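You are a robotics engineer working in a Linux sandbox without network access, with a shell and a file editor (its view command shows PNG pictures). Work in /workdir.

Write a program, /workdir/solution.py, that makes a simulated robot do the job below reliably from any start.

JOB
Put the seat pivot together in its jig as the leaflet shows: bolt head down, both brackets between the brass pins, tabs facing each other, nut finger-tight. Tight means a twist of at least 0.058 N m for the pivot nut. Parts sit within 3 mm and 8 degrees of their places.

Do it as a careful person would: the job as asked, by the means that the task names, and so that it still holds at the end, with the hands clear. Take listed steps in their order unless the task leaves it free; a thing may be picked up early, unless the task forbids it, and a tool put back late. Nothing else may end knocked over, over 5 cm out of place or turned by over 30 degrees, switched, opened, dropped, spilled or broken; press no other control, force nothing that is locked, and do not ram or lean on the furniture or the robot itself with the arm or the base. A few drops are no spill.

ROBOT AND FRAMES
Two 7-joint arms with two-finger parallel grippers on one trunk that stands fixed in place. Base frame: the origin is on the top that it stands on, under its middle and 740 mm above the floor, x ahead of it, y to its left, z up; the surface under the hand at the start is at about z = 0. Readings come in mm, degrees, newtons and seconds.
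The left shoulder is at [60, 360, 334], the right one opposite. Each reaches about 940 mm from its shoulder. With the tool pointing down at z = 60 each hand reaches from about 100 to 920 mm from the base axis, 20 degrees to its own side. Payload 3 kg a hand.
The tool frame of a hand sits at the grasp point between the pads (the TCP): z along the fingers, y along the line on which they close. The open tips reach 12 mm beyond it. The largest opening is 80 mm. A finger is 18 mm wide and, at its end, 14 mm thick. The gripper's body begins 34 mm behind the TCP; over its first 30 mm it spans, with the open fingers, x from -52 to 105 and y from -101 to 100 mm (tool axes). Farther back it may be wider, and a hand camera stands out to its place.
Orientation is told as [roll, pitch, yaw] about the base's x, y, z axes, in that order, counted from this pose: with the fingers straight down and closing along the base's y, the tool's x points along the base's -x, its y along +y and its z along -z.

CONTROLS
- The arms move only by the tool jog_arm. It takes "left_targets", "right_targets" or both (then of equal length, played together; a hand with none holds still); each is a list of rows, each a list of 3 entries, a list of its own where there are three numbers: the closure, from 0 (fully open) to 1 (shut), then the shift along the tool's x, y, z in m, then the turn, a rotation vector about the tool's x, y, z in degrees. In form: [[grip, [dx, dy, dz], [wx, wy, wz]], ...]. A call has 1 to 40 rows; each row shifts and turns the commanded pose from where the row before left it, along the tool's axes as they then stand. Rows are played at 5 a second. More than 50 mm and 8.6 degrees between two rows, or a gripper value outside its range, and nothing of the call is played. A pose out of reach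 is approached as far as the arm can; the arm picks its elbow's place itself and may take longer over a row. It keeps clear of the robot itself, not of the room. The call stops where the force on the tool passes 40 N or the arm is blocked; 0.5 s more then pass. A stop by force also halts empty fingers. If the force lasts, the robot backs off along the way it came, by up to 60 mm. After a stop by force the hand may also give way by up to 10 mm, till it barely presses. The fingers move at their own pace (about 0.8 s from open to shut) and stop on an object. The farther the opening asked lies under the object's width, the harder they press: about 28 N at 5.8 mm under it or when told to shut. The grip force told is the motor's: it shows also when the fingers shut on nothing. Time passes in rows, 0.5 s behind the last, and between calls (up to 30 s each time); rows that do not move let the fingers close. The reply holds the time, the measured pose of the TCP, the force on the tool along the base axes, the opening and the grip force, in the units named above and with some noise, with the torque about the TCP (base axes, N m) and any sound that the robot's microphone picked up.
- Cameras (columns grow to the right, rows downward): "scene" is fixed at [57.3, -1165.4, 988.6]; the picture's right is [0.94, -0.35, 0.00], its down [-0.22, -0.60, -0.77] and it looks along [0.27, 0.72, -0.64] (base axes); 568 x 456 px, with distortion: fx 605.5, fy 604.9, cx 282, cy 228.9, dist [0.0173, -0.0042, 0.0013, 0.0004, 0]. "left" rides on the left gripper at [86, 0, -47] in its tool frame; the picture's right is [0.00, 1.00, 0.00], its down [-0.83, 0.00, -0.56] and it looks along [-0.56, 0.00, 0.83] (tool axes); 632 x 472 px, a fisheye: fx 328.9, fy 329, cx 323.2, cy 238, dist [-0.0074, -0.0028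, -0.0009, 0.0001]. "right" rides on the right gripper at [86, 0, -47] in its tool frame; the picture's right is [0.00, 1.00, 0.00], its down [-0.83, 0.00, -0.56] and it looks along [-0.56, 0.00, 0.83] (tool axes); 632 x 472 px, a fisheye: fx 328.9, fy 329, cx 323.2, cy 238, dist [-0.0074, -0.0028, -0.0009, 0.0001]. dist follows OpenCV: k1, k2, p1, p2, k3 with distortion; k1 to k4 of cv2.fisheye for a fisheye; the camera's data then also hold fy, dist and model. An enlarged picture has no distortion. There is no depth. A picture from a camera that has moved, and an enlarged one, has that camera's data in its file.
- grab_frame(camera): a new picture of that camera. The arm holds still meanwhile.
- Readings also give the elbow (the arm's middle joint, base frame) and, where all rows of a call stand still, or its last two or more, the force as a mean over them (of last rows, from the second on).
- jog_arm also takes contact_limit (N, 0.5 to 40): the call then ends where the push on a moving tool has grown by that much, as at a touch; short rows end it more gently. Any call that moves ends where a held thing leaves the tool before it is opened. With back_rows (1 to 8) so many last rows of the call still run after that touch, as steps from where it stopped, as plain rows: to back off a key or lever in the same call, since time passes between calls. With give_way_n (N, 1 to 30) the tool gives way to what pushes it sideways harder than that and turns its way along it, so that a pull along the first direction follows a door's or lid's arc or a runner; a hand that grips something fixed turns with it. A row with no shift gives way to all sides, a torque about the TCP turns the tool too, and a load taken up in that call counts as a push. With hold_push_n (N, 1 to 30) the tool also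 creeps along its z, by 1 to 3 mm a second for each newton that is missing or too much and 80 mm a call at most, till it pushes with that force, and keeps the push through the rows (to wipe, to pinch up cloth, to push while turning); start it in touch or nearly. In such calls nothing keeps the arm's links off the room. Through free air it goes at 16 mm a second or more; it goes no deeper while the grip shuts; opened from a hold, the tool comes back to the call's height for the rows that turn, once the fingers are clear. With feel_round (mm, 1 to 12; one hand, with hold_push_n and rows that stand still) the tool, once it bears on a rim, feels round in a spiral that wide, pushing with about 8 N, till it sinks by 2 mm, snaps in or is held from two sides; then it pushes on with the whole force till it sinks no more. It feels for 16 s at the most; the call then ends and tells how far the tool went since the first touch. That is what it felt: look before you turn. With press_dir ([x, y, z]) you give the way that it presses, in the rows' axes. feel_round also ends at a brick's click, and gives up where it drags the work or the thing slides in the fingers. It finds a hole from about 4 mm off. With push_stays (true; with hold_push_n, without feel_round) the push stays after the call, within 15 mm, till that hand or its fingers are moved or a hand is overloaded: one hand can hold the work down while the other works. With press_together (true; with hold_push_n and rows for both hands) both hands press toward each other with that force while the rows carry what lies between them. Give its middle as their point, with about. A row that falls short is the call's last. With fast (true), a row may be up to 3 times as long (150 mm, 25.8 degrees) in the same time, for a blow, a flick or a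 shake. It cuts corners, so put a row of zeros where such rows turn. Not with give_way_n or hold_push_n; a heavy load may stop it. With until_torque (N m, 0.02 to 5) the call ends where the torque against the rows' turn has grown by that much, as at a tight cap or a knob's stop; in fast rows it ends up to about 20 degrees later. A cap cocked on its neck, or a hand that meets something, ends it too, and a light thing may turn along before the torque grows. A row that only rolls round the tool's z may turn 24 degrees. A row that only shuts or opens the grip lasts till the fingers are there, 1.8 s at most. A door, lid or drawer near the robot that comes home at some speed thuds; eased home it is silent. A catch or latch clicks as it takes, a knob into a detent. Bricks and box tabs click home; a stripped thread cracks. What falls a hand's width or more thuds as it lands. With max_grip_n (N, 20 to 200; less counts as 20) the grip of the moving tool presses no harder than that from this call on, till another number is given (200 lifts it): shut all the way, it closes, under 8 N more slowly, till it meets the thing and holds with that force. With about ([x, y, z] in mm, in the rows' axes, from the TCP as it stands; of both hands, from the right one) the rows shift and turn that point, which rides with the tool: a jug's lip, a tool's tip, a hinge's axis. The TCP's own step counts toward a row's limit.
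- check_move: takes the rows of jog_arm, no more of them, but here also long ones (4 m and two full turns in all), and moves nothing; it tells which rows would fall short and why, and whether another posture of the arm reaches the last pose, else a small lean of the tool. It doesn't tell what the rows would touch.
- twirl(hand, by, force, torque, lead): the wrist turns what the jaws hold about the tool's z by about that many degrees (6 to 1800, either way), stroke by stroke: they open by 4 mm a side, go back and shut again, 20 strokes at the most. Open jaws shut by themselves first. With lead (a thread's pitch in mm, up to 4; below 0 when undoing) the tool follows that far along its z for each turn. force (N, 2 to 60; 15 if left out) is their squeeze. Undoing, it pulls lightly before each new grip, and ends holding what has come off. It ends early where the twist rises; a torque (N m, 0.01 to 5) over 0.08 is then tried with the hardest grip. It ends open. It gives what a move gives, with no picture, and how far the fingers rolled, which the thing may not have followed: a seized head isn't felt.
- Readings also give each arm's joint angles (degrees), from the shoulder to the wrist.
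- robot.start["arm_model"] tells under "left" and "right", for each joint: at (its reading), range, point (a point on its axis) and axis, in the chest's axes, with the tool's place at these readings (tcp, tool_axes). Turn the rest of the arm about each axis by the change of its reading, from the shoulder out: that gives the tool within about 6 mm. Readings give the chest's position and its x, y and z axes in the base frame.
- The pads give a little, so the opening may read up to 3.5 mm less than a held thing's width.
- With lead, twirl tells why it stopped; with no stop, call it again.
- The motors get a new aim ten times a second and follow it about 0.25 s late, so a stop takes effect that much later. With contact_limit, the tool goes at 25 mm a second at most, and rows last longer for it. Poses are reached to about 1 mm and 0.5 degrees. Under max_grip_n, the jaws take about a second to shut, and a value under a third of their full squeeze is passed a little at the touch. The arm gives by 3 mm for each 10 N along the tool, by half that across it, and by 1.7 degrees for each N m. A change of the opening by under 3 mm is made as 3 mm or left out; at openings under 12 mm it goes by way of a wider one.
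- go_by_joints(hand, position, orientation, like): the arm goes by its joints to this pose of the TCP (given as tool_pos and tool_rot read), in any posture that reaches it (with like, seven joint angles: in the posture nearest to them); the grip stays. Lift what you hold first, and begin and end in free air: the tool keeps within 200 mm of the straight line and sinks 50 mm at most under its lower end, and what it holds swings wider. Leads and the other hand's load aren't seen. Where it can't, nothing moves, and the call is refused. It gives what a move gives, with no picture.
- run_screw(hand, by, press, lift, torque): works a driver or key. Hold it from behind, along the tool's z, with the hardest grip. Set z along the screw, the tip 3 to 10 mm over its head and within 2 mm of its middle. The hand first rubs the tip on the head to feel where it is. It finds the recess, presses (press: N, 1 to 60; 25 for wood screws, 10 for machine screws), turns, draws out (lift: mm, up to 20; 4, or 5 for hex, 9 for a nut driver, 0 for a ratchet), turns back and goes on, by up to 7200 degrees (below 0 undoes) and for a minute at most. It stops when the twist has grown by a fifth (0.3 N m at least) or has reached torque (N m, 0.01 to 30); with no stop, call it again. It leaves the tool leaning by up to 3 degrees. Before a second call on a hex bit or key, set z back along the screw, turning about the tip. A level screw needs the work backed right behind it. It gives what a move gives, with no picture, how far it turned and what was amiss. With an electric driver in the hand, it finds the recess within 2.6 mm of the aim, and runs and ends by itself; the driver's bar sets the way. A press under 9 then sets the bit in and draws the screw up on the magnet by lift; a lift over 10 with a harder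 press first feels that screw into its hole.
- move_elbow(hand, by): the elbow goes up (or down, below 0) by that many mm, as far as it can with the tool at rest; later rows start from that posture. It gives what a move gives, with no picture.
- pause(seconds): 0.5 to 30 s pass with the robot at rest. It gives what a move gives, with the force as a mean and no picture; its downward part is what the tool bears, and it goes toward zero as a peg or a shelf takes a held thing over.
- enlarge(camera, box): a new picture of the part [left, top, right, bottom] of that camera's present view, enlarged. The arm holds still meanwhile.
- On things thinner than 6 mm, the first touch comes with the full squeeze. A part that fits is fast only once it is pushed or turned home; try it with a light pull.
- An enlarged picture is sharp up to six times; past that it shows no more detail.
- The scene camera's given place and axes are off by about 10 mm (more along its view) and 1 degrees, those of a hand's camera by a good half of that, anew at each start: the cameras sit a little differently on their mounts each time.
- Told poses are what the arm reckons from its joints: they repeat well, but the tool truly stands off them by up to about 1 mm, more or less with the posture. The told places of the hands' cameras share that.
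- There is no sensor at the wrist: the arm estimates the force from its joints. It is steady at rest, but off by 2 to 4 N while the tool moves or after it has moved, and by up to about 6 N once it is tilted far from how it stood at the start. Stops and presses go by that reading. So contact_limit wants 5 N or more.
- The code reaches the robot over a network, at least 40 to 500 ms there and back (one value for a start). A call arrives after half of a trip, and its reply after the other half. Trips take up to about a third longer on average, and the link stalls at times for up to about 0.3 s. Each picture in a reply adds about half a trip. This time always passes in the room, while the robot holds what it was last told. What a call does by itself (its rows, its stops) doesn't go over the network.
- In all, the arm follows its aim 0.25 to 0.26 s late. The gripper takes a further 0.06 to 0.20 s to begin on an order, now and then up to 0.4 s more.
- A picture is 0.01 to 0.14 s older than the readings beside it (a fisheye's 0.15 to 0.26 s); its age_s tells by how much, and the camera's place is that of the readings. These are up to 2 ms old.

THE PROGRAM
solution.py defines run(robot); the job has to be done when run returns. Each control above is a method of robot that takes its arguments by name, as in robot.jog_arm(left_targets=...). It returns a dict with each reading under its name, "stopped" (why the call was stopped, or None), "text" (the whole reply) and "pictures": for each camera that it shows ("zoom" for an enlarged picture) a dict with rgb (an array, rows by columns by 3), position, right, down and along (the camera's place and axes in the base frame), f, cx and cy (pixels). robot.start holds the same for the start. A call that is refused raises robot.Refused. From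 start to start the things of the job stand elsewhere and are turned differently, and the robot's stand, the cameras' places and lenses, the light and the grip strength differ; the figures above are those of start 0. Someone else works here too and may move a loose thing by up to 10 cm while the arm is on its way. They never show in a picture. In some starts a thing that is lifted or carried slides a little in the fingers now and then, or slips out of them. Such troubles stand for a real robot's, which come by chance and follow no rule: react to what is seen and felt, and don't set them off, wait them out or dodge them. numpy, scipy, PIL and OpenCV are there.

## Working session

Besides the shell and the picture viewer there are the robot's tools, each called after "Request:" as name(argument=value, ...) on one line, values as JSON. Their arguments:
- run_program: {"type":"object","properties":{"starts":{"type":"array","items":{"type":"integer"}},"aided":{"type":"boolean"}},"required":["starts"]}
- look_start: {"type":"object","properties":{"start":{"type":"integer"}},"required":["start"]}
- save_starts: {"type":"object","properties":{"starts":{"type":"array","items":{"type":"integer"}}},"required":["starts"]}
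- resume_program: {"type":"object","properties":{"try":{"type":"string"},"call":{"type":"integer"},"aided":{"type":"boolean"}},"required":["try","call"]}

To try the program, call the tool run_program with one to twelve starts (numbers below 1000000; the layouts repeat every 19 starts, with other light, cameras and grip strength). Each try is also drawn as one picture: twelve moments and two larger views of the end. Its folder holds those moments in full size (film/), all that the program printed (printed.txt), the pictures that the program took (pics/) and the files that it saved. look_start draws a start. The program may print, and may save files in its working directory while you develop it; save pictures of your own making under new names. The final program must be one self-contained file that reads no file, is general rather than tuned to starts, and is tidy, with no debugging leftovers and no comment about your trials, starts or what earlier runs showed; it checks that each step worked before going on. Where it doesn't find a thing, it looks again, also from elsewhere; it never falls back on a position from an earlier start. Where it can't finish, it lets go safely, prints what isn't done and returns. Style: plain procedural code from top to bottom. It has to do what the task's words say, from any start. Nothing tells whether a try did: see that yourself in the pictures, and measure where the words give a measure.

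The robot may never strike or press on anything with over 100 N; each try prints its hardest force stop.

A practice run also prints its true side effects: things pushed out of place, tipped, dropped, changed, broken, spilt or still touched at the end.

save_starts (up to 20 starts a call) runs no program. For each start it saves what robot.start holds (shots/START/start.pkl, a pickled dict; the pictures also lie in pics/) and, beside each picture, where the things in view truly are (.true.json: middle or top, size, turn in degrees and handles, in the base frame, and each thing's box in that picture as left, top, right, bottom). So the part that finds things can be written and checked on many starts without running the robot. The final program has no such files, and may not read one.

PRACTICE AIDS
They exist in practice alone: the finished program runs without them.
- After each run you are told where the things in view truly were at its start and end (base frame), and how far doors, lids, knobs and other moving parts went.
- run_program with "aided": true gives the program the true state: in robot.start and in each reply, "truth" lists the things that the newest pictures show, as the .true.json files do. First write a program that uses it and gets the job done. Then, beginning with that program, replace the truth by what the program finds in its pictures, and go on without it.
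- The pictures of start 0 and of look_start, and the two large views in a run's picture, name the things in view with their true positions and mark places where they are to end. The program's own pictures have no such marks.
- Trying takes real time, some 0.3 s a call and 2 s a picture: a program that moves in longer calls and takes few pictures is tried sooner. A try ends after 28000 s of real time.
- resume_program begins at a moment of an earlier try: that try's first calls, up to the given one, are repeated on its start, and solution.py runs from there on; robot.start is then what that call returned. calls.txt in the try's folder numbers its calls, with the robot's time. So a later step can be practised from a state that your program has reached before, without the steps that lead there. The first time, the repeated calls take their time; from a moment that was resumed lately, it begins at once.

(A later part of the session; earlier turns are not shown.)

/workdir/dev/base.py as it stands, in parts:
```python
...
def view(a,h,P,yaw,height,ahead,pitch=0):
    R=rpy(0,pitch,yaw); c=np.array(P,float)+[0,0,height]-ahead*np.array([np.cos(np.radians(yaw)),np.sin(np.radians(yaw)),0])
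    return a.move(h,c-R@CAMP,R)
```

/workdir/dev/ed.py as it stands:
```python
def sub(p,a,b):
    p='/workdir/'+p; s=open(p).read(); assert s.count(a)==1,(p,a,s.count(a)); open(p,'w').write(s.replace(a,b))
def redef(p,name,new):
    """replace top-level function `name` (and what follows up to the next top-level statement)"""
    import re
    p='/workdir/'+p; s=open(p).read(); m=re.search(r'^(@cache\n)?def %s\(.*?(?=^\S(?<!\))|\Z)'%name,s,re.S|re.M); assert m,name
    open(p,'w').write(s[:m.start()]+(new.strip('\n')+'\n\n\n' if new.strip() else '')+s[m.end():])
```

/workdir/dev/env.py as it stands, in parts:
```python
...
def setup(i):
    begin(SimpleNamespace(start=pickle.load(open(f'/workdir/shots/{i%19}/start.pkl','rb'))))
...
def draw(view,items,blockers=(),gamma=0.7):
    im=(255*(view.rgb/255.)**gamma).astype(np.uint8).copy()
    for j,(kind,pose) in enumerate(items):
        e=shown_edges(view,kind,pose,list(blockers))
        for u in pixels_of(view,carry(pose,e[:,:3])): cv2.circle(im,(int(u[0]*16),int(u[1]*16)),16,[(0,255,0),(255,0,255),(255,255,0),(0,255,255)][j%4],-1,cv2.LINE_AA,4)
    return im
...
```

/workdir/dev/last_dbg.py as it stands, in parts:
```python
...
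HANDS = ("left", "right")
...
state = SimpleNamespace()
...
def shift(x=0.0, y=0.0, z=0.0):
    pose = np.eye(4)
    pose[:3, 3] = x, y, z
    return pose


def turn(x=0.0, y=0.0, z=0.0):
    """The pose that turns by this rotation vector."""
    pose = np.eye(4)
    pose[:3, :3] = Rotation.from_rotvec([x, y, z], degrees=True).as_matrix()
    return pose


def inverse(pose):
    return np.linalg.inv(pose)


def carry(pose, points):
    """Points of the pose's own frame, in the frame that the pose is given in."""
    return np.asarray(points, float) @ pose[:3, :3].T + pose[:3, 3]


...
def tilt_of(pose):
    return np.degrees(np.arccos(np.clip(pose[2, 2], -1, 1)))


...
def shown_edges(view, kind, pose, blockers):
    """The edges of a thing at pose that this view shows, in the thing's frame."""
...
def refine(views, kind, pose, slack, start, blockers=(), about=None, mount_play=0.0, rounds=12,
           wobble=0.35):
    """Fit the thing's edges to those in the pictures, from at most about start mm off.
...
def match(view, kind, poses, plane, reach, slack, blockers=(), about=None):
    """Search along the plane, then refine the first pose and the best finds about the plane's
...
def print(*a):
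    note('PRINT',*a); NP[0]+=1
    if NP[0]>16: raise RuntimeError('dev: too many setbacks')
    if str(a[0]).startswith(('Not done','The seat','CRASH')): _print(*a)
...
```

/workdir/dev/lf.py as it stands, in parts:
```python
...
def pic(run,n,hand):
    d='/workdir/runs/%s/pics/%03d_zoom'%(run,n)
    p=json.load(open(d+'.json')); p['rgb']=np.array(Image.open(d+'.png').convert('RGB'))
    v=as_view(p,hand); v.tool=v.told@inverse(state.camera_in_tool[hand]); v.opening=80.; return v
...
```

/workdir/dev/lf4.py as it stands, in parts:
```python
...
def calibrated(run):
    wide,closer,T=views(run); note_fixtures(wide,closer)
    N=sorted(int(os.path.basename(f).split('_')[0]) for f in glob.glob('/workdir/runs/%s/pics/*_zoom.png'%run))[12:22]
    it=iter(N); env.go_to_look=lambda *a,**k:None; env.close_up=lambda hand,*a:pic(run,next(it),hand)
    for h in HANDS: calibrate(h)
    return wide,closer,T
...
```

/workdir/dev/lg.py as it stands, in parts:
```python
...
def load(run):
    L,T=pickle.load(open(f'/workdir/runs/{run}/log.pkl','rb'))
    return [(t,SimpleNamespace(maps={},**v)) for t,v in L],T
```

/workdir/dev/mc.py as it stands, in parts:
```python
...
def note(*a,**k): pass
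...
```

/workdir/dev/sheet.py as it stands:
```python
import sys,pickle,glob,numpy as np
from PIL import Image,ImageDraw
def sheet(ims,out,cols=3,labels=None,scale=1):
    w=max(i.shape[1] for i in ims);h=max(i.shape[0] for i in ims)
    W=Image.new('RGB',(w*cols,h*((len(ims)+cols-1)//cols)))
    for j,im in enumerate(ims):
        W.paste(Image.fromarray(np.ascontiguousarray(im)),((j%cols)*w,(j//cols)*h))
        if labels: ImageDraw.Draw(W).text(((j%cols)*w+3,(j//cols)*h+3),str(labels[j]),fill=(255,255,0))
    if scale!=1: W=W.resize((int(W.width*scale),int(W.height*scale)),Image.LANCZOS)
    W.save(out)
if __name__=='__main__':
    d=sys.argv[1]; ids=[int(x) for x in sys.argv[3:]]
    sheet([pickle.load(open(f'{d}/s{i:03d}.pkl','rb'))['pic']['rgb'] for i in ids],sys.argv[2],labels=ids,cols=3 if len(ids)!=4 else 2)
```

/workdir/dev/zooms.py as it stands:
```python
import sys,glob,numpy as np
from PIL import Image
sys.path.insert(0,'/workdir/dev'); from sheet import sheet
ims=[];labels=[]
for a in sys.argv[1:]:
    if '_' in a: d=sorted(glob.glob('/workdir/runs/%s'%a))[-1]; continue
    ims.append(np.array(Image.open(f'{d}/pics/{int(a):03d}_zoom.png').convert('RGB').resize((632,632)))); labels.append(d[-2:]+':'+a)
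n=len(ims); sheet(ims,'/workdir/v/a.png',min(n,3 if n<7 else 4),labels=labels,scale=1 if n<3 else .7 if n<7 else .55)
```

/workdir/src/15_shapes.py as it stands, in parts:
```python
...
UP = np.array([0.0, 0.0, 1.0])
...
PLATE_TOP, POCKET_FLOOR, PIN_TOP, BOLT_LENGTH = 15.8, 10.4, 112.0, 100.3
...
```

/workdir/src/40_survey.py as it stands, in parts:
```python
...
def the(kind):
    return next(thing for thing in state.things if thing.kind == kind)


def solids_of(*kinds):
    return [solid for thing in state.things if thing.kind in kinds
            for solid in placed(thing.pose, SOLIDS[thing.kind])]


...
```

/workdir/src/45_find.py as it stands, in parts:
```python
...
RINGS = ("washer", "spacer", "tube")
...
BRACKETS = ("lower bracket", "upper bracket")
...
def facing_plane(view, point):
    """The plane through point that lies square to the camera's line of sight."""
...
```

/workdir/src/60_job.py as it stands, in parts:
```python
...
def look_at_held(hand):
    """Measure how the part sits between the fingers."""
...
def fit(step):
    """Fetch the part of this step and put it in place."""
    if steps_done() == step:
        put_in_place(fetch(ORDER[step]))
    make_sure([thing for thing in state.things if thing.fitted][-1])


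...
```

Request:
run_program(starts=[122,123,124,125,126,127,128,129,130,131,132,133])

```text
start 122: the program ran to its end; ended at 1037 s after 478 calls; force stops 0; side effects: none; picture: runs/056_start122/film.png
truly, at the start (base frame, mm): pivot bolt middle [327.0, 118.0, 58.0], turned -60.0 degrees; lower hinge bracket middle [333.0, -400.0, 36.0], turned -94.0 degrees; leather pivot washer middle [287.0, 95.0, 18.0], turned -60.0 degrees; pivot spacer middle [241.0, -172.0, 6.0], turned 10.0 degrees; pivot tube middle [388.0, -142.0, 34.0], turned 124.0 degrees; pivot spacer middle [475.0, -119.0, 6.0], turned -55.0 degrees; leather pivot washer middle [314.0, 47.0, 18.0], turned -60.0 degrees; upper hinge bracket middle [352.0, -608.0, 6.0], turned 152.0 degrees; pivot nut middle [395.0, 7.0, 13.0], turned -60.0 degrees; leaflet middle [618.0, -166.0, 133.0], turned -96.0 degrees
truly, at the end (base frame, mm): pivot bolt middle [370.0, -180.0, 61.0], turned -152.0 degrees; lower hinge bracket middle [408.0, -213.0, 32.0], turned -90.0 degrees; leather pivot washer middle [370.0, -180.0, 23.0], turned -11.0 degrees; pivot spacer middle [370.0, -180.0, 30.0], turned 68.0 degrees; pivot tube middle [370.0, -180.0, 60.0], turned 156.0 degrees; pivot spacer middle [370.0, -180.0, 89.0], turned -11.0 degrees; leather pivot washer middle [370.0, -180.0, 97.0], turned -137.0 degrees; upper hinge bracket middle [407.0, -214.0, 88.0], turned -92.0 degrees; pivot nut middle [370.0, -180.0, 108.0], turned -165.0 degrees
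Trying another view: the left arm may not go there
The seat pivot is assembled and its nut is tight.

start 123: the program ran to its end; ended at 910 s after 482 calls; force stops 0; side effects: none; picture: runs/056_start123/film.png
truly, at the start (base frame, mm): pivot bolt middle [267.0, 292.0, 58.0], turned -69.0 degrees; lower hinge bracket middle [276.0, -300.0, 36.0], turned -110.0 degrees; leather pivot washer middle [225.0, 275.0, 18.0], turned -69.0 degrees; pivot spacer middle [447.0, -45.0, 6.0], turned -77.0 degrees; pivot tube middle [283.0, -64.0, 34.0], turned -60.0 degrees; pivot spacer middle [449.0, 75.0, 6.0], turned -135.0 degrees; leather pivot washer middle [245.0, 224.0, 18.0], turned -69.0 degrees; upper hinge bracket middle [216.0, -498.0, 7.0], turned 112.0 degrees; pivot nut middle [367.0, 27.0, 5.0], turned -98.0 degrees; leaflet middle [586.0, -138.0, 133.0], turned -93.0 degrees; hardware board middle [276.0, 215.0, 15.0], turned -69.0 degrees
truly, at the end (base frame, mm): pivot bolt middle [320.0, -80.0, 61.0], turned -153.0 degrees; lower hinge bracket middle [358.0, -113.0, 32.0], turned -90.0 degrees; leather pivot washer middle [320.0, -80.0, 23.0], turned -8.0 degrees; pivot spacer middle [320.0, -80.0, 89.0], turned -140.0 degrees; pivot tube middle [320.0, -80.0, 60.0], turned -94.0 degrees; pivot spacer middle [320.0, -80.0, 30.0], turned -75.0 degrees; leather pivot washer middle [320.0, -80.0, 97.0], turned -144.0 degrees; upper hinge bracket middle [357.0, -114.0, 88.0], turned -91.0 degrees; pivot nut middle [320.0, -80.0, 108.0], turned -106.0 degrees
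The seat pivot is assembled and its nut is tight.

start 124: the program ran to its end; ended at 955 s after 464 calls; force stops 0; side effects: none; picture: runs/056_start124/film.png
truly, at the start (base frame, mm): pivot bolt middle [374.0, 240.0, 58.0], turned -94.0 degrees; lower hinge bracket middle [302.0, -348.0, 36.0], turned -100.0 degrees; leather pivot washer middle [328.0, 243.0, 18.0], turned -94.0 degrees; pivot spacer middle [228.0, 104.0, 6.0], turned 14.0 degrees; pivot tube middle [126.0, 158.0, 24.0], turned 177.0 degrees; pivot spacer middle [470.0, 112.0, 6.0], turned -23.0 degrees; leather pivot washer middle [325.0, 188.0, 18.0], turned -94.0 degrees; pivot nut middle [387.0, 78.0, 13.0], turned -59.0 degrees; leaflet middle [595.0, -234.0, 133.0], turned -90.0 degrees; hardware board middle [349.0, 167.0, 15.0], turned -94.0 degrees
truly, at the end (base frame, mm): pivot bolt middle [370.0, -130.0, 61.0], turned -152.0 degrees; lower hinge bracket middle [408.0, -162.0, 32.0], turned -89.0 degrees; leather pivot washer middle [370.0, -130.0, 23.0], turned -22.0 degrees; pivot spacer middle [370.0, -130.0, 89.0], turned 85.0 degrees; pivot tube middle [370.0, -130.0, 60.0], turned -94.0 degrees; pivot spacer middle [370.0, -130.0, 30.0], turned 33.0 degrees; leather pivot washer middle [371.0, -130.0, 97.0], turned -35.0 degrees; upper hinge bracket middle [408.0, -163.0, 88.0], turned -90.0 degrees; pivot nut middle [370.0, -130.0, 108.0], turned -37.0 degrees
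Setback with the spacer: the spacer is no longer where it was
The seat pivot is assembled and its nut is tight.

start 125: the program ran to its end; ended at 852 s after 481 calls; force stops 0; side effects: none; picture: runs/056_start125/film.png
truly, at the start (base frame, mm): pivot bolt middle [406.0, 190.0, 58.0], turned -89.0 degrees; lower hinge bracket middle [429.0, -387.0, 36.0], turned -72.0 degrees; leather pivot washer middle [360.0, 190.0, 18.0], turned -89.0 degrees; pivot spacer middle [393.0, 292.0, 6.0], turned 129.0 degrees; pivot tube middle [188.0, 164.0, 24.0], turned 40.0 degrees; pivot spacer middle [334.0, -148.0, 16.0], turned 147.0 degrees; leather pivot washer middle [361.0, 135.0, 18.0], turned -89.0 degrees; upper hinge bracket middle [489.0, -514.0, 26.0], turned -103.0 degrees; pivot nut middle [273.0, -58.0, 5.0], turned -156.0 degrees; leaflet middle [626.0, -78.0, 133.0], turned -100.0 degrees
truly, at the end (base frame, mm): pivot bolt middle [370.0, -130.0, 61.0], turned -152.0 degrees; lower hinge bracket middle [408.0, -162.0, 32.0], turned -89.0 degrees; leather pivot washer middle [370.0, -130.0, 97.0], turned -30.0 degrees; pivot spacer middle [370.0, -130.0, 30.0], turned -175.0 degrees; pivot tube middle [370.0, -130.0, 60.0], turned 107.0 degrees; pivot spacer middle [370.0, -130.0, 89.0], turned -10.0 degrees; leather pivot washer middle [370.0, -130.0, 23.0], turned -26.0 degrees; upper hinge bracket middle [407.0, -163.0, 88.0], turned -91.0 degrees; pivot nut middle [370.0, -130.0, 108.0], turned -156.0 degrees
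Moving the spacer to a better place
The seat pivot is assembled and its nut is tight.

start 126: the program ran to its end; ended at 846 s after 490 calls; force stops 0; side effects: none; picture: runs/056_start126/film.png
truly, at the start (base frame, mm): pivot bolt middle [318.0, 221.0, 58.0], turned -59.0 degrees; lower hinge bracket middle [233.0, -251.0, 36.0], turned -68.0 degrees; leather pivot washer middle [279.0, 198.0, 18.0], turned -59.0 degrees; pivot spacer middle [419.0, -271.0, 6.0], turned 57.0 degrees; pivot tube middle [212.0, -147.0, 24.0], turned 133.0 degrees; pivot spacer middle [286.0, -145.0, 6.0], turned -38.0 degrees; leather pivot washer middle [307.0, 151.0, 18.0], turned -59.0 degrees; upper hinge bracket middle [282.0, -371.0, 31.0], turned -68.0 degrees; pivot nut middle [279.0, -66.0, 5.0], turned 146.0 degrees; leaflet middle [611.0, -97.0, 133.0], turned -81.0 degrees; bracket rest middle [250.0, -319.0, 21.0], turned -68.0 degrees; hardware board middle [339.0, 147.0, 15.0], turned -59.0 degrees
truly, at the end (base frame, mm): pivot bolt middle [370.0, -130.0, 61.0], turned 29.0 degrees; lower hinge bracket middle [408.0, -162.0, 32.0], turned -89.0 degrees; leather pivot washer middle [370.0, -130.0, 23.0], turned 1.0 degrees; pivot spacer middle [370.0, -130.0, 89.0], turned 54.0 degrees; pivot tube middle [370.0, -130.0, 60.0], turned 54.0 degrees; pivot spacer middle [370.0, -130.0, 30.0], turned -126.0 degrees; leather pivot washer middle [371.0, -130.0, 97.0], turned -20.0 degrees; upper hinge bracket middle [407.0, -164.0, 88.0], turned -91.0 degrees; pivot nut middle [370.0, -130.0, 108.0], turned 146.0 degrees
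Trying another view: the left hand did not get there: None
Trying another view: the left arm may not go there
Trying another view: the left arm may not go there
The seat pivot is assembled and its nut is tight.

start 127: the program ran to its end; ended at 863 s after 446 calls; force stops 0; side effects: none; picture: runs/056_start127/film.png
truly, at the start (base frame, mm): pivot bolt middle [370.0, 229.0, 58.0], turned -94.0 degrees; lower hinge bracket middle [309.0, -346.0, 36.0], turned -64.0 degrees; leather pivot washer middle [324.0, 232.0, 18.0], turned -94.0 degrees; pivot spacer middle [307.0, -186.0, 6.0], turned -61.0 degrees; pivot tube middle [198.0, 19.0, 24.0], turned -60.0 degrees; pivot spacer middle [435.0, 65.0, 6.0], turned 148.0 degrees; leather pivot washer middle [320.0, 177.0, 18.0], turned -94.0 degrees; upper hinge bracket middle [393.0, -510.0, 7.0], turned 34.0 degrees; pivot nut middle [285.0, -35.0, 5.0], turned 10.0 degrees; leaflet middle [570.0, -182.0, 133.0], turned -87.0 degrees
truly, at the end (base frame, mm): pivot bolt middle [370.0, -130.0, 61.0], turned -152.0 degrees; lower hinge bracket middle [408.0, -162.0, 32.0], turned -89.0 degrees; leather pivot washer middle [370.0, -130.0, 97.0], turned -161.0 degrees; pivot spacer middle [370.0, -130.0, 30.0], turned -101.0 degrees; pivot tube middle [370.0, -130.0, 60.0], turned -137.0 degrees; pivot spacer middle [370.0, -130.0, 89.0], turned -155.0 degrees; leather pivot washer middle [370.0, -130.0, 23.0], turned -152.0 degrees; upper hinge bracket middle [407.0, -164.0, 88.0], turned -91.0 degrees; pivot nut middle [370.0, -130.0, 108.0], turned 20.0 degrees
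The seat pivot is assembled and its nut is tight.

start 128: the program ran to its end; ended at 915 s after 505 calls; force stops 0; side effects: none; picture: runs/056_start128/film.png
truly, at the start (base frame, mm): pivot bolt middle [340.0, 145.0, 58.0], turned -90.0 degrees; lower hinge bracket middle [403.0, -374.0, 36.0], turned -90.0 degrees; leather pivot washer middle [294.0, 145.0, 18.0], turned -90.0 degrees; pivot spacer middle [209.0, -17.0, 6.0], turned 94.0 degrees; pivot tube middle [370.0, -90.0, 24.0], turned 171.0 degrees; pivot spacer middle [437.0, -68.0, 6.0], turned 105.0 degrees; leather pivot washer middle [294.0, 90.0, 18.0], turned -90.0 degrees; upper hinge bracket middle [434.0, -548.0, 4.0], turned -47.0 degrees; pivot nut middle [344.0, 15.0, 13.0], turned -90.0 degrees; leaflet middle [595.0, -174.0, 133.0], turned -92.0 degrees; bracket rest middle [392.0, -444.0, 21.0], turned -90.0 degrees
truly, at the end (base frame, mm): pivot bolt middle [320.0, -180.0, 61.0], turned -152.0 degrees; lower hinge bracket middle [358.0, -213.0, 32.0], turned -90.0 degrees; leather pivot washer middle [320.0, -180.0, 23.0], turned -153.0 degrees; pivot spacer middle [320.0, -180.0, 30.0], turned 36.0 degrees; pivot tube middle [320.0, -180.0, 60.0], turned -54.0 degrees; pivot spacer middle [320.0, -180.0, 89.0], turned 42.0 degrees; leather pivot washer middle [320.0, -180.0, 97.0], turned -30.0 degrees; upper hinge bracket middle [357.0, -214.0, 88.0], turned -91.0 degrees; pivot nut middle [320.0, -180.0, 108.0], turned -108.0 degrees
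Setback with the tube: the right arm was stopped: stopped (right hand): the held thing left the tool; the commanded pose is now the measured one
Setback with the nut: the left hand did not get there: stopped in row 5 (left hand): the held thing left the tool; the commanded pose is now the measured one
The seat pivot is assembled and its nut is tight.

start 129: the program ran to its end; ended at 885 s after 465 calls; force stops 0; side effects: none; picture: runs/056_start129/film.png
truly, at the start (base frame, mm): pivot bolt middle [280.0, 138.0, 58.0], turned -122.0 degrees; lower hinge bracket middle [372.0, -399.0, 36.0], turned -76.0 degrees; leather pivot washer middle [242.0, 163.0, 18.0], turned -122.0 degrees; pivot tube middle [251.0, 239.0, 24.0], turned 134.0 degrees; leather pivot washer middle [212.0, 116.0, 18.0], turned -122.0 degrees; upper hinge bracket middle [386.0, -583.0, 5.0], turned -121.0 degrees; pivot nut middle [214.0, 26.0, 13.0], turned -122.0 degrees; leaflet middle [524.0, -85.0, 133.0], turned -89.0 degrees
truly, at the end (base frame, mm): pivot bolt middle [320.0, -180.0, 61.0], turned 149.0 degrees; lower hinge bracket middle [358.0, -212.0, 32.0], turned -89.0 degrees; leather pivot washer middle [320.0, -180.0, 23.0], turned 178.0 degrees; pivot tube middle [320.0, -180.0, 60.0], turned -148.0 degrees; pivot spacer middle [320.0, -180.0, 89.0], turned -147.0 degrees; leather pivot washer middle [320.0, -180.0, 97.0], turned -164.0 degrees; upper hinge bracket middle [357.0, -213.0, 88.0], turned -90.0 degrees; pivot nut middle [320.0, -180.0, 108.0], turned -157.0 degrees
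The seat pivot is assembled and its nut is tight.

start 130: the program ran to its end; ended at 1016 s after 437 calls; force stops 0; side effects: none; picture: runs/056_start130/film.png
truly, at the start (base frame, mm): pivot bolt middle [390.0, 195.0, 58.0], turned -90.0 degrees; lower hinge bracket middle [314.0, -353.0, 36.0], turned -61.0 degrees; leather pivot washer middle [344.0, 195.0, 18.0], turned -90.0 degrees; pivot spacer middle [411.0, 258.0, 6.0], turned 179.0 degrees; pivot tube middle [251.0, 259.0, 24.0], turned -132.0 degrees; pivot spacer middle [450.0, -29.0, 6.0], turned 23.0 degrees; leather pivot washer middle [344.0, 140.0, 18.0], turned -90.0 degrees; upper hinge bracket middle [429.0, -491.0, 7.0], turned -68.0 degrees; pivot nut middle [281.0, -23.0, 5.0], turned -34.0 degrees; leaflet middle [610.0, -34.0, 133.0], turned -93.0 degrees; hardware board middle [370.0, 120.0, 15.0], turned -90.0 degrees
truly, at the end (base frame, mm): pivot bolt middle [370.0, -130.0, 61.0], turned -152.0 degrees; leather pivot washer middle [370.0, -130.0, 97.0], turned -29.0 degrees; pivot spacer middle [370.0, -130.0, 30.0], turned -179.0 degrees; pivot tube middle [370.0, -130.0, 60.0], turned -75.0 degrees; pivot spacer middle [370.0, -130.0, 89.0], turned -38.0 degrees; leather pivot washer middle [370.0, -130.0, 23.0], turned -164.0 degrees; upper hinge bracket middle [408.0, -163.0, 88.0], turned -90.0 degrees; pivot nut middle [370.0, -130.0, 108.0], turned -109.0 degrees
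The seat pivot is assembled and its nut is tight.

start 131: the program ran to its end; ended at 1142 s after 553 calls; force stops 0; side effects: none; picture: runs/056_start131/film.png
truly, at the start (base frame, mm): pivot bolt middle [322.0, 180.0, 58.0], turned -78.0 degrees; lower hinge bracket middle [371.0, -406.0, 36.0], turned -63.0 degrees; leather pivot washer middle [277.0, 171.0, 18.0], turned -78.0 degrees; pivot spacer middle [449.0, -14.0, 6.0], turned 49.0 degrees; pivot tube middle [426.0, 89.0, 24.0], turned -47.0 degrees; pivot spacer middle [546.0, 86.0, 6.0], turned 115.0 degrees; leather pivot washer middle [289.0, 117.0, 18.0], turned -78.0 degrees; upper hinge bracket middle [430.0, -521.0, 31.0], turned -63.0 degrees; pivot nut middle [283.0, -186.0, 5.0], turned 19.0 degrees; leaflet middle [627.0, -206.0, 133.0], turned -92.0 degrees
truly, at the end (base frame, mm): pivot bolt middle [370.0, -180.0, 61.0], turned -92.0 degrees; lower hinge bracket middle [408.0, -212.0, 32.0], turned -89.0 degrees; leather pivot washer middle [370.0, -180.0, 23.0], turned -144.0 degrees; pivot spacer middle [370.0, -180.0, 89.0], turned 106.0 degrees; pivot tube middle [370.0, -180.0, 60.0], turned -125.0 degrees; pivot spacer middle [370.0, -180.0, 30.0], turned -154.0 degrees; leather pivot washer middle [370.0, -180.0, 97.0], turned -19.0 degrees; upper hinge bracket middle [407.0, -214.0, 88.0], turned -91.0 degrees; pivot nut middle [370.0, -180.0, 108.0], turned -47.0 degrees
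Setback with the bolt: the bolt cannot be made out between the fingers
Moving the bolt to a better place
The bolt did not go in; aiming anew
The seat pivot is assembled and its nut is tight.

start 132: the program ran to its end; ended at 1085 s after 482 calls; force stops 0; side effects: none; picture: runs/056_start132/film.png
truly, at the start (base frame, mm): pivot bolt middle [366.0, 197.0, 58.0], turned -89.0 degrees; lower hinge bracket middle [247.0, -334.0, 36.0], turned -56.0 degrees; leather pivot washer middle [320.0, 197.0, 18.0], turned -89.0 degrees; pivot spacer middle [358.0, -97.0, 16.0], turned 7.0 degrees; pivot tube middle [211.0, 172.0, 24.0], turned -73.0 degrees; pivot spacer middle [430.0, -23.0, 6.0], turned 120.0 degrees; leather pivot washer middle [321.0, 142.0, 18.0], turned -89.0 degrees; upper hinge bracket middle [288.0, -451.0, 23.0], turned 53.0 degrees; pivot nut middle [333.0, -34.0, 5.0], turned 39.0 degrees; leaflet middle [591.0, -249.0, 133.0], turned -82.0 degrees; hardware board middle [347.0, 122.0, 15.0], turned -89.0 degrees
truly, at the end (base frame, mm): pivot bolt middle [370.0, -130.0, 61.0], turned -152.0 degrees; lower hinge bracket middle [408.0, -162.0, 32.0], turned -89.0 degrees; leather pivot washer middle [370.0, -130.0, 97.0], turned -152.0 degrees; pivot spacer middle [370.0, -130.0, 89.0], turned 50.0 degrees; pivot tube middle [370.0, -130.0, 60.0], turned -135.0 degrees; pivot spacer middle [370.0, -130.0, 30.0], turned 62.0 degrees; leather pivot washer middle [370.0, -130.0, 23.0], turned -167.0 degrees; upper hinge bracket middle [407.0, -164.0, 88.0], turned -91.0 degrees; pivot nut middle [370.0, -130.0, 108.0], turned 12.0 degrees
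Moving the spacer to a better place
The seat pivot is assembled and its nut is tight.

start 133: the program ran to its end; ended at 816 s after 457 calls; force stops 0; side effects: none; picture: runs/056_start133/film.png
truly, at the start (base frame, mm): pivot bolt middle [423.0, 205.0, 58.0], turned -94.0 degrees; lower hinge bracket middle [416.0, -353.0, 36.0], turned -80.0 degrees; leather pivot washer middle [377.0, 208.0, 18.0], turned -94.0 degrees; pivot spacer middle [535.0, 169.0, 6.0], turned 146.0 degrees; pivot tube middle [304.0, 93.0, 24.0], turned -1.0 degrees; pivot spacer middle [232.0, 190.0, 6.0], turned -70.0 degrees; leather pivot washer middle [373.0, 153.0, 18.0], turned -94.0 degrees; upper hinge bracket middle [448.0, -540.0, 14.0], turned 157.0 degrees; pivot nut middle [282.0, -31.0, 5.0], turned 153.0 degrees; leaflet middle [625.0, -211.0, 133.0], turned -83.0 degrees; hardware board middle [398.0, 131.0, 15.0], turned -94.0 degrees
truly, at the end (base frame, mm): pivot bolt middle [370.0, -130.0, 61.0], turned -152.0 degrees; lower hinge bracket middle [408.0, -162.0, 32.0], turned -89.0 degrees; leather pivot washer middle [370.0, -130.0, 23.0], turned -175.0 degrees; pivot spacer middle [370.0, -130.0, 89.0], turned -161.0 degrees; pivot tube middle [370.0, -130.0, 60.0], turned -80.0 degrees; pivot spacer middle [370.0, -130.0, 30.0], turned -10.0 degrees; leather pivot washer middle [370.0, -130.0, 97.0], turned -157.0 degrees; upper hinge bracket middle [408.0, -163.0, 88.0], turned -90.0 degrees; pivot nut middle [370.0, -130.0, 108.0], turned 142.0 degrees
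Setback with the nut: the nut is no longer where it was
The seat pivot is assembled and its nut is tight.
```

```bash
cd /workdir; cmp solution.py dev/final_v7.py && cmp solution.py runs/056_start133/solution.py && echo same
for r in 129 130; do ls runs/056_start$r/pics/*_zoom.png | sed 's/.*\///; s/_zoom.png//' | sort -n | tail -3 | tr '\n' ' '; echo; done
a=$(ls runs/056_start129/pics/*_zoom.png | sed 's/.*\///; s/_zoom.png//' | sort -n | tail -2 | head -1); b=$(ls runs/056_start130/pics/*_zoom.png | sed 's/.*\///; s/_zoom.png//' | sort -n | tail -2 | head -1); python3 dev/zooms.py 056_start129 $a 056_start130 $b
```

```text
same
497 508 509 
473 486 487 
```

View /workdir/v/a.png

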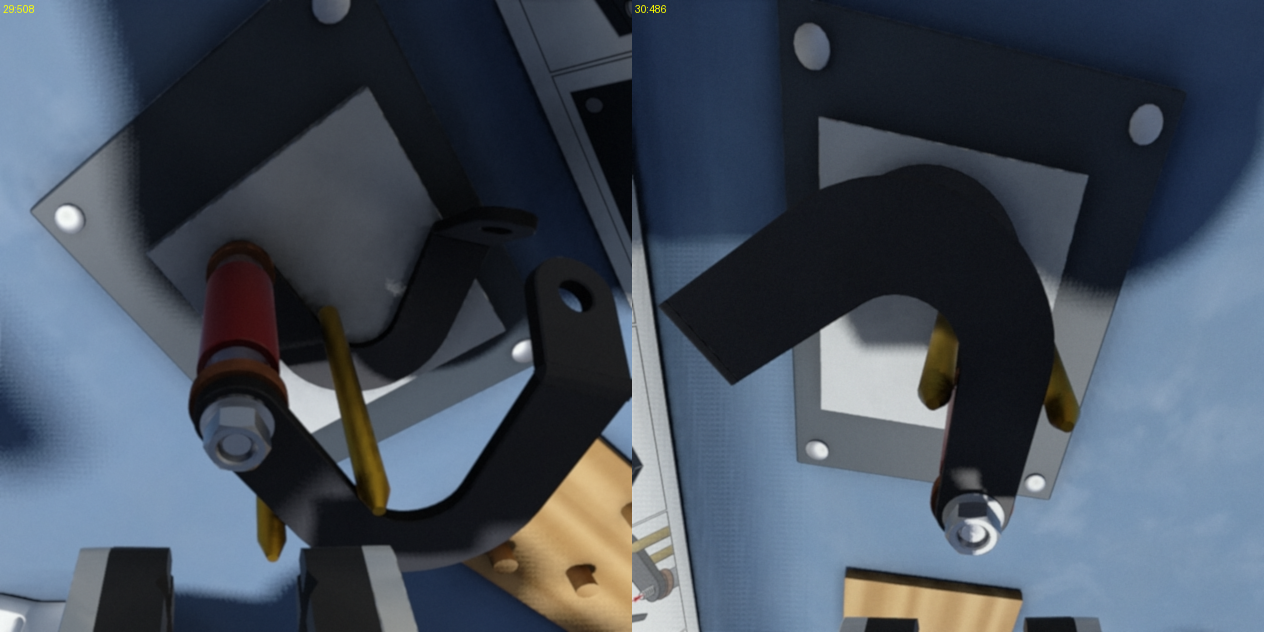

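```bash
cd /workdir; ls runs/056_start130/film | tail -5; python3 - <<'E'
import glob,json,os,numpy as np
d='runs/056_start130/pics'
for f in sorted(glob.glob(d+'/*_zoom.json'),key=lambda f:int(os.path.basename(f).split('_')[0]))[-14:]:
    p=json.load(open(f)); print(os.path.basename(f),np.round(p['position']),round(p['f']))
E
```

```text
07_427s.png
08_591s.png
09_768s.png
10_854s.png
11_1016s.png
434_zoom.json [ 382. -235.  187.] 247
435_zoom.json [ 382. -235.  187.] 989
441_zoom.json [ 358. -234.  160.] 208
442_zoom.json [ 358. -234.  160.] 718
447_zoom.json [ 359. -234.  197.] 428
448_zoom.json [ 359. -234.  197.] 355
454_zoom.json [212. -24. 176.] 1927
458_zoom.json [196. -18. 114.] 1962
465_zoom.json [196. -17. 109.] 1250
471_zoom.json [296. -87. 194.] 1260
472_zoom.json [296. -87. 194.] 555
473_zoom.json [296. -87. 194.] 1692
486_zoom.json [ 385. -214.  203.] 474
487_zoom.json [ 385. -214.  203.] 1365
```

View /workdir/runs/056_start130/film.png

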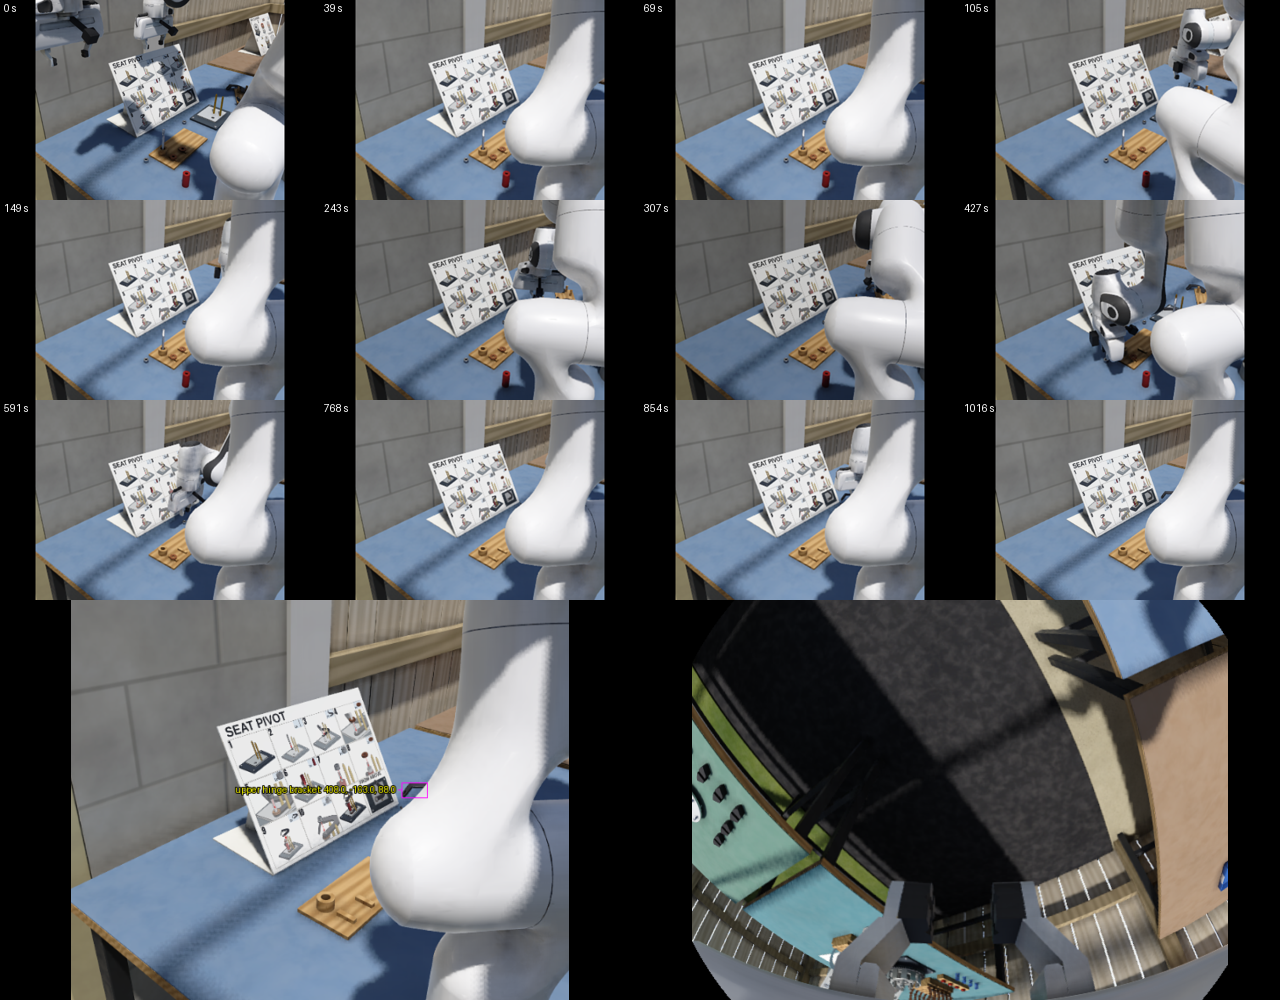

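```bash
cd /workdir; python3 dev/zooms.py 056_start130 472 447
```

```text
(no output)
```

View /workdir/v/a.png

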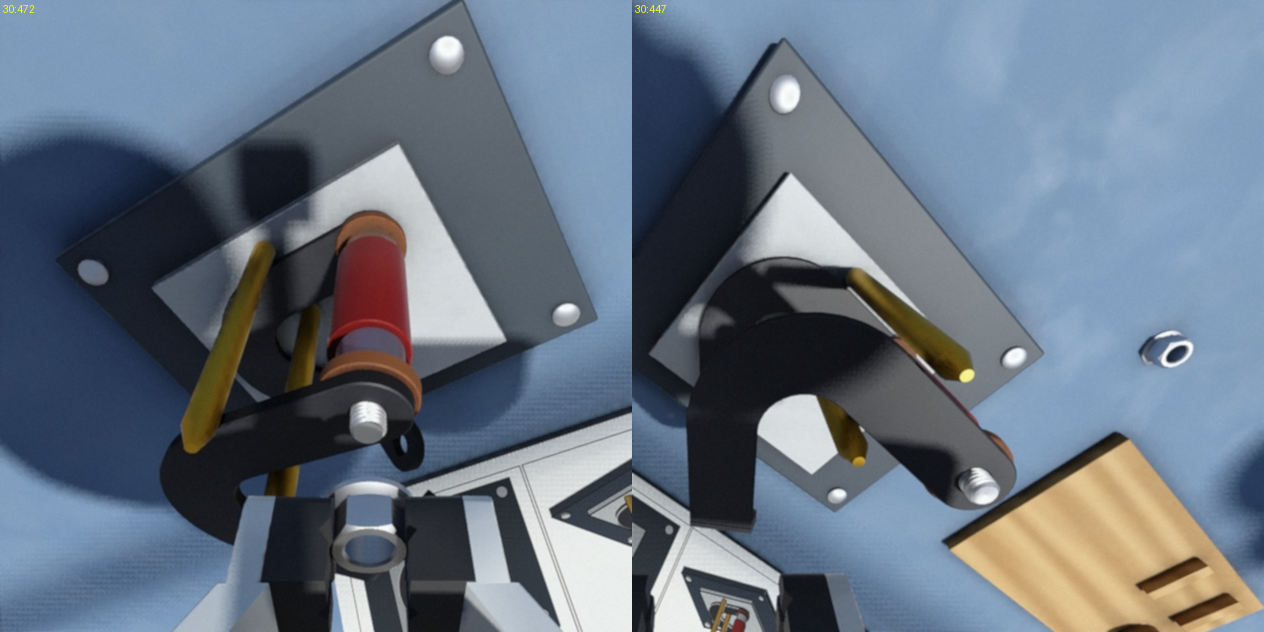

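```bash
cd /workdir; python3 - <<'E'
import glob,json,os,numpy as np
d='runs/056_start131/pics'
for f in sorted(glob.glob(d+'/*_zoom.json'),key=lambda f:int(os.path.basename(f).split('_')[0]))[22:36]:
    p=json.load(open(f)); print(os.path.basename(f),np.round(p['position']),round(p['f']))
E
```

```text
106_zoom.json [253. 178. 280.] 1992
111_zoom.json [237. 184. 190.] 1549
119_zoom.json [236. 184. 186.] 393
120_zoom.json [236. 184. 186.] 2358
124_zoom.json [357. -98. 171.] 396
125_zoom.json [357. -98. 171.] 2358
137_zoom.json [253. 178. 322.] 1992
140_zoom.json [267. 178. 396.] 549
144_zoom.json [470. 418. 209.] 713
147_zoom.json [551. 301. 192.] 768
150_zoom.json [281. 244. 210.] 715
154_zoom.json [363. 128. 192.] 770
161_zoom.json [463. 211.  90.] 467
168_zoom.json [462. 212.  83.] 343
```

```bash
cd /workdir; python3 dev/zooms.py 056_start131 119 120 124 125; sed -n 96,125p runs/056_start131/calls.txt | tr '\n' ';'
```

```text
96 203.2 s enlarge;97 206.4 s go_by_joints;98 208.2 s jog_arm;99 209.4 s jog_arm;100 209.7 s enlarge;101 210.7 s enlarge;102 212.6 s jog_arm;103 215.4 s jog_arm;104 219.1 s go_by_joints;105 220.4 s jog_arm;106 221.8 s jog_arm;107 223.0 s jog_arm;108 225.9 s jog_arm;109 227.4 s go_by_joints;110 228.4 s jog_arm;111 228.7 s enlarge;112 231.8 s go_by_joints;113 232.8 s jog_arm;114 233.1 s enlarge;115 239.5 s go_by_joints;116 240.6 s jog_arm;117 240.8 s enlarge;118 244.9 s go_by_joints;119 246.0 s jog_arm;120 246.3 s enlarge;121 249.8 s go_by_joints;122 250.8 s jog_arm;123 251.2 s enlarge;124 255.1 s go_by_joints;125 256.1 s jog_arm;
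```

View /workdir/v/a.png

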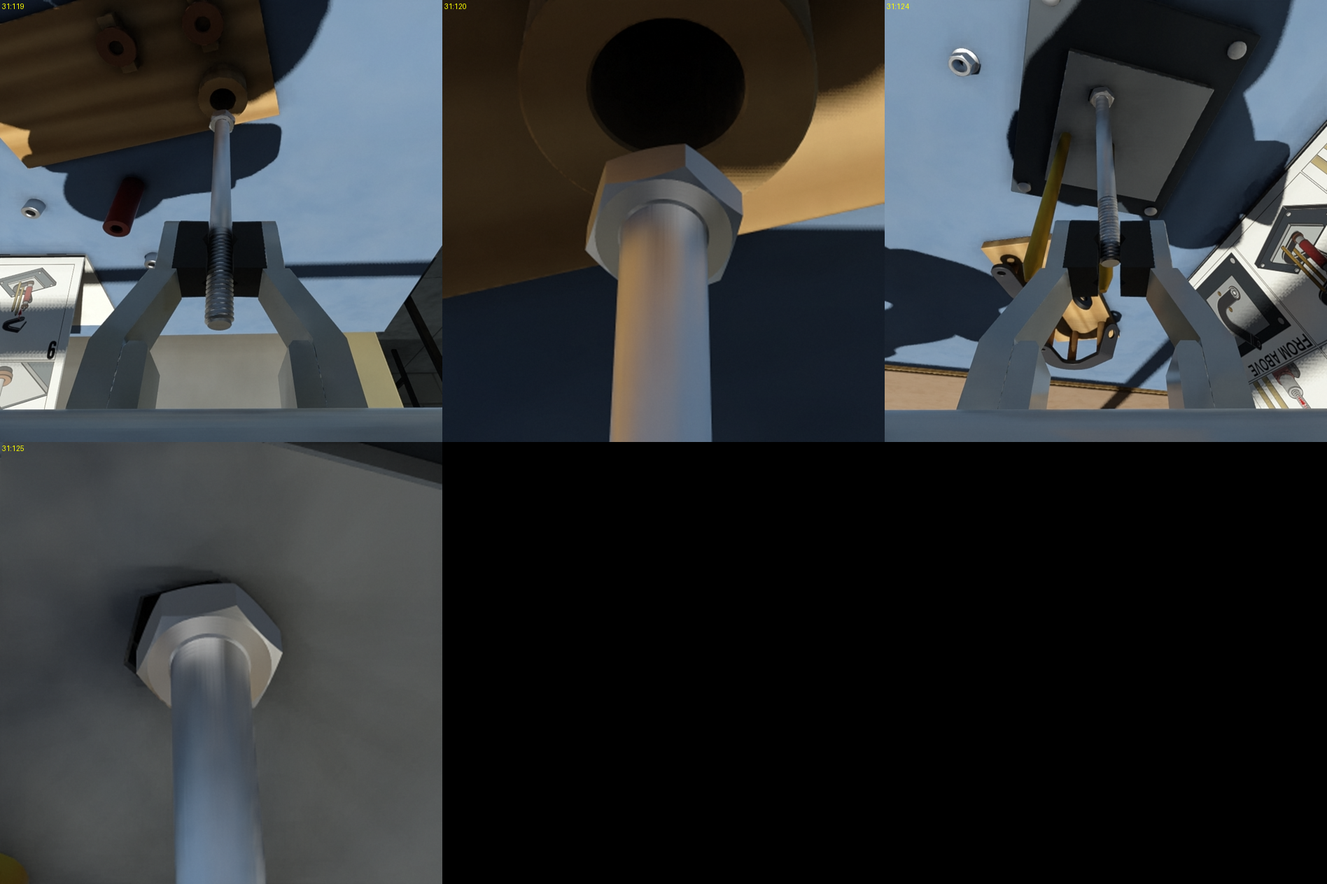

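```bash
cd /workdir/dev; cat > e_slide.py <<'E'
from ed import *
redef('src/60_job.py','held_at','''
def held_at(view, kind, pose, pinch):
    """The fit of a held part, which may have slid down or swung about the pinch, as
    (support, pose)."""
    rolls = (0, 6, -6, 12, -12, 20, -20) if kind in BRACKETS else (0,)
    swing = 180 if kind == "nut" else 90 if kind in RINGS else 50
    mishaps = [(range(-12, 13, 2), (0,)), (range(-swing, swing, 5), (0,))]
    if kind in ("bolt", "tube"):
        mishaps.append((range(-12, 13, 2), range(8, 27, 3)))
    fits, blockers = [], solids_of("jig") if kind == "bolt" else []
    for angles, slides in mishaps:
        poses = [pinch @ turn(x=roll) @ turn(y=angle) @ inverse(pinch) @ shift(z=-slide) @ pose
                 for slide in slides for roll in rolls for angle in sorted(angles, key=abs)]
        fits.append(match(view, kind, poses, facing_plane(view, view.target), 7,
                          (2, 0.5, 2, 2, 4, 2), blockers, pinch))
        if fits[0][0] > 0.58:
            break
    note("held fits", [round(fit[0], 2) for fit in fits])
    best = max(fits, key=lambda fit: fit[0])
    return best if best[0] > max(0.4, fits[0][0] + 0.08) else fits[0]
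''')
E
python3 e_slide.py; cat > t131.py <<'E'
from lf4 import *
from sheet import sheet
run='056_start131'
if os.path.exists('cache/s131.pkl'): setup(131); state.mount,state.things=pickle.load(open('cache/s131.pkl','rb'))
else: calibrated(run); pickle.dump((state.mount,state.things),open('cache/s131.pkl','wb'))
env.note=lambda *a,**k:print('  ',*a); env.check_grip=lambda h:None
for hand in HANDS:
    ims=[]; print(hand)
    try:
      for ids in ((119,120),(124,125)):
        V=[pic(run,n,hand) for n in ids]
        for v in V: v.opening=7.8
        tool=V[0].tool; env.tool_pose=lambda h:tool; it=iter(V)
        def cu(h,p,r): v=next(it); v.target=p; return v
        env.close_up=cu
        if ids[0]==119:
            pose=shift(*tool[:3,3]+16*UP)@turn(z=-78)
            state.held[hand]=SimpleNamespace(kind='bolt',width=8,pinch=np.array([0,0,1.]),pose=inverse(tool)@pose,taken_from=pose)
        look_at_held(hand); p=tool@state.held[hand].pose; print('   head',carry(p,(0,0,-BOLT_LENGTH)))
        ims+=[draw(v,[('bolt',p)]) for v in V]
      sheet(ims,'/workdir/v/%s.png'%hand,4,scale=.5)
    except Setback as e: print(e)
E
python3 t131.py
```

```text
left
   held fits [0.6]
   held bolt 0.6445778012275696 [-0.6  1.  -0.7] [-0.4 -0.2 -0.3] 80.0
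   head [321.6 178.5  52.4]
   held fits [0.25, 0.17, 0.3]
   held bolt 0.2351837158203125 [4.  5.2 0.8] [-13.1   1.9  -2.5] 80.0
the bolt cannot be made out between the fingers
right
   held fits [0.6]
   held bolt 0.6445969343185425 [2.  1.8 0.3] [-0.6  0.  -0.7] 80.0
   head [322.9 177.7  53.7]
   held fits [0.25, 0.23, 0.3]
   held bolt 0.23417232930660248 [3.2 5.4 0.7] [-13.1   1.7  -0.6] 80.0
the bolt cannot be made out between the fingers
```

```bash
cd /workdir/dev; cat > t131b.py <<'E'
from lf import *
from sheet import sheet
run='056_start131'; setup(131); state.mount,state.things=pickle.load(open('cache/s131.pkl','rb'))
v0=pic(run,119,'left'); held=inverse(v0.tool)@shift(*v0.tool[:3,3]+16*UP)@turn(z=-78)
v=pic(run,124,'left'); v.opening=7.8; tool=v.tool; pose=tool@held; print(tool[:3,3],tilt_of(tool),tilt_of(v0.tool),tilt_of(pose),the('jig').pose[:3,3])
R=[]
for s in range(0,33,2):
  for dx in range(-9,10,3):
    for a in range(-16,17,2):
        p=tool@shift(dx)@turn(y=a)@inverse(tool)@pose@shift(z=-s)
        e=shown_edges(v,'bolt',p,[])
        f=refine([v],'bolt',p,(1,.5,1,.5,.5,2),1.0,about=tool,rounds=4)
        R.append((f[0],s,dx,a,f[1]))
R.sort(key=lambda r:-r[0]); ims=[]
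for r in R[:4]:
    s,p=refine([v],'bolt',r[4],(2,.5,2,2,4,2),1.0,about=tool); print(round(r[0],2),round(s,2),r[1:4],(inverse(tool)@p)[:3,3],held[:3,3],tilt_of(p),carry(p,(0,0,-BOLT_LENGTH))); ims.append(draw(v,[('bolt',p)]))
sheet(ims[:2],'/workdir/v/a.png',2,scale=.9)
E
time python3 t131b.py
```

```text
[ 377.8 -180.7  121.9] 179.4912482385402 179.72244622227166 0.24125836753157612 [ 370.1 -179.7    0. ]
0.2 0.18 (18, 9, -2) [7.9 0.1 2.7] [  0.   -0.1 -16. ] 1.9687472872144158 [ 375.7 -176.5   19. ]
0.19 0.16 (18, 9, -4) [ 5.6 -0.4  4.4] [  0.   -0.1 -16. ] 2.677581170420547 [ 376.2 -180.    17.4]
0.18 0.17 (16, 9, -2) [ 6.3 -0.2  1.4] [  0.   -0.1 -16. ] 0.631747154954157 [ 375.6 -175.8   20.2]
0.18 0.21 (30, -9, 4) [-8.8 -0.6 14.5] [  0.   -0.1 -16. ] 4.731219016664289 [ 376.5 -181.5    7.4]
real	0m21.113s
user	0m21.205s
sys	0m0.096s
```

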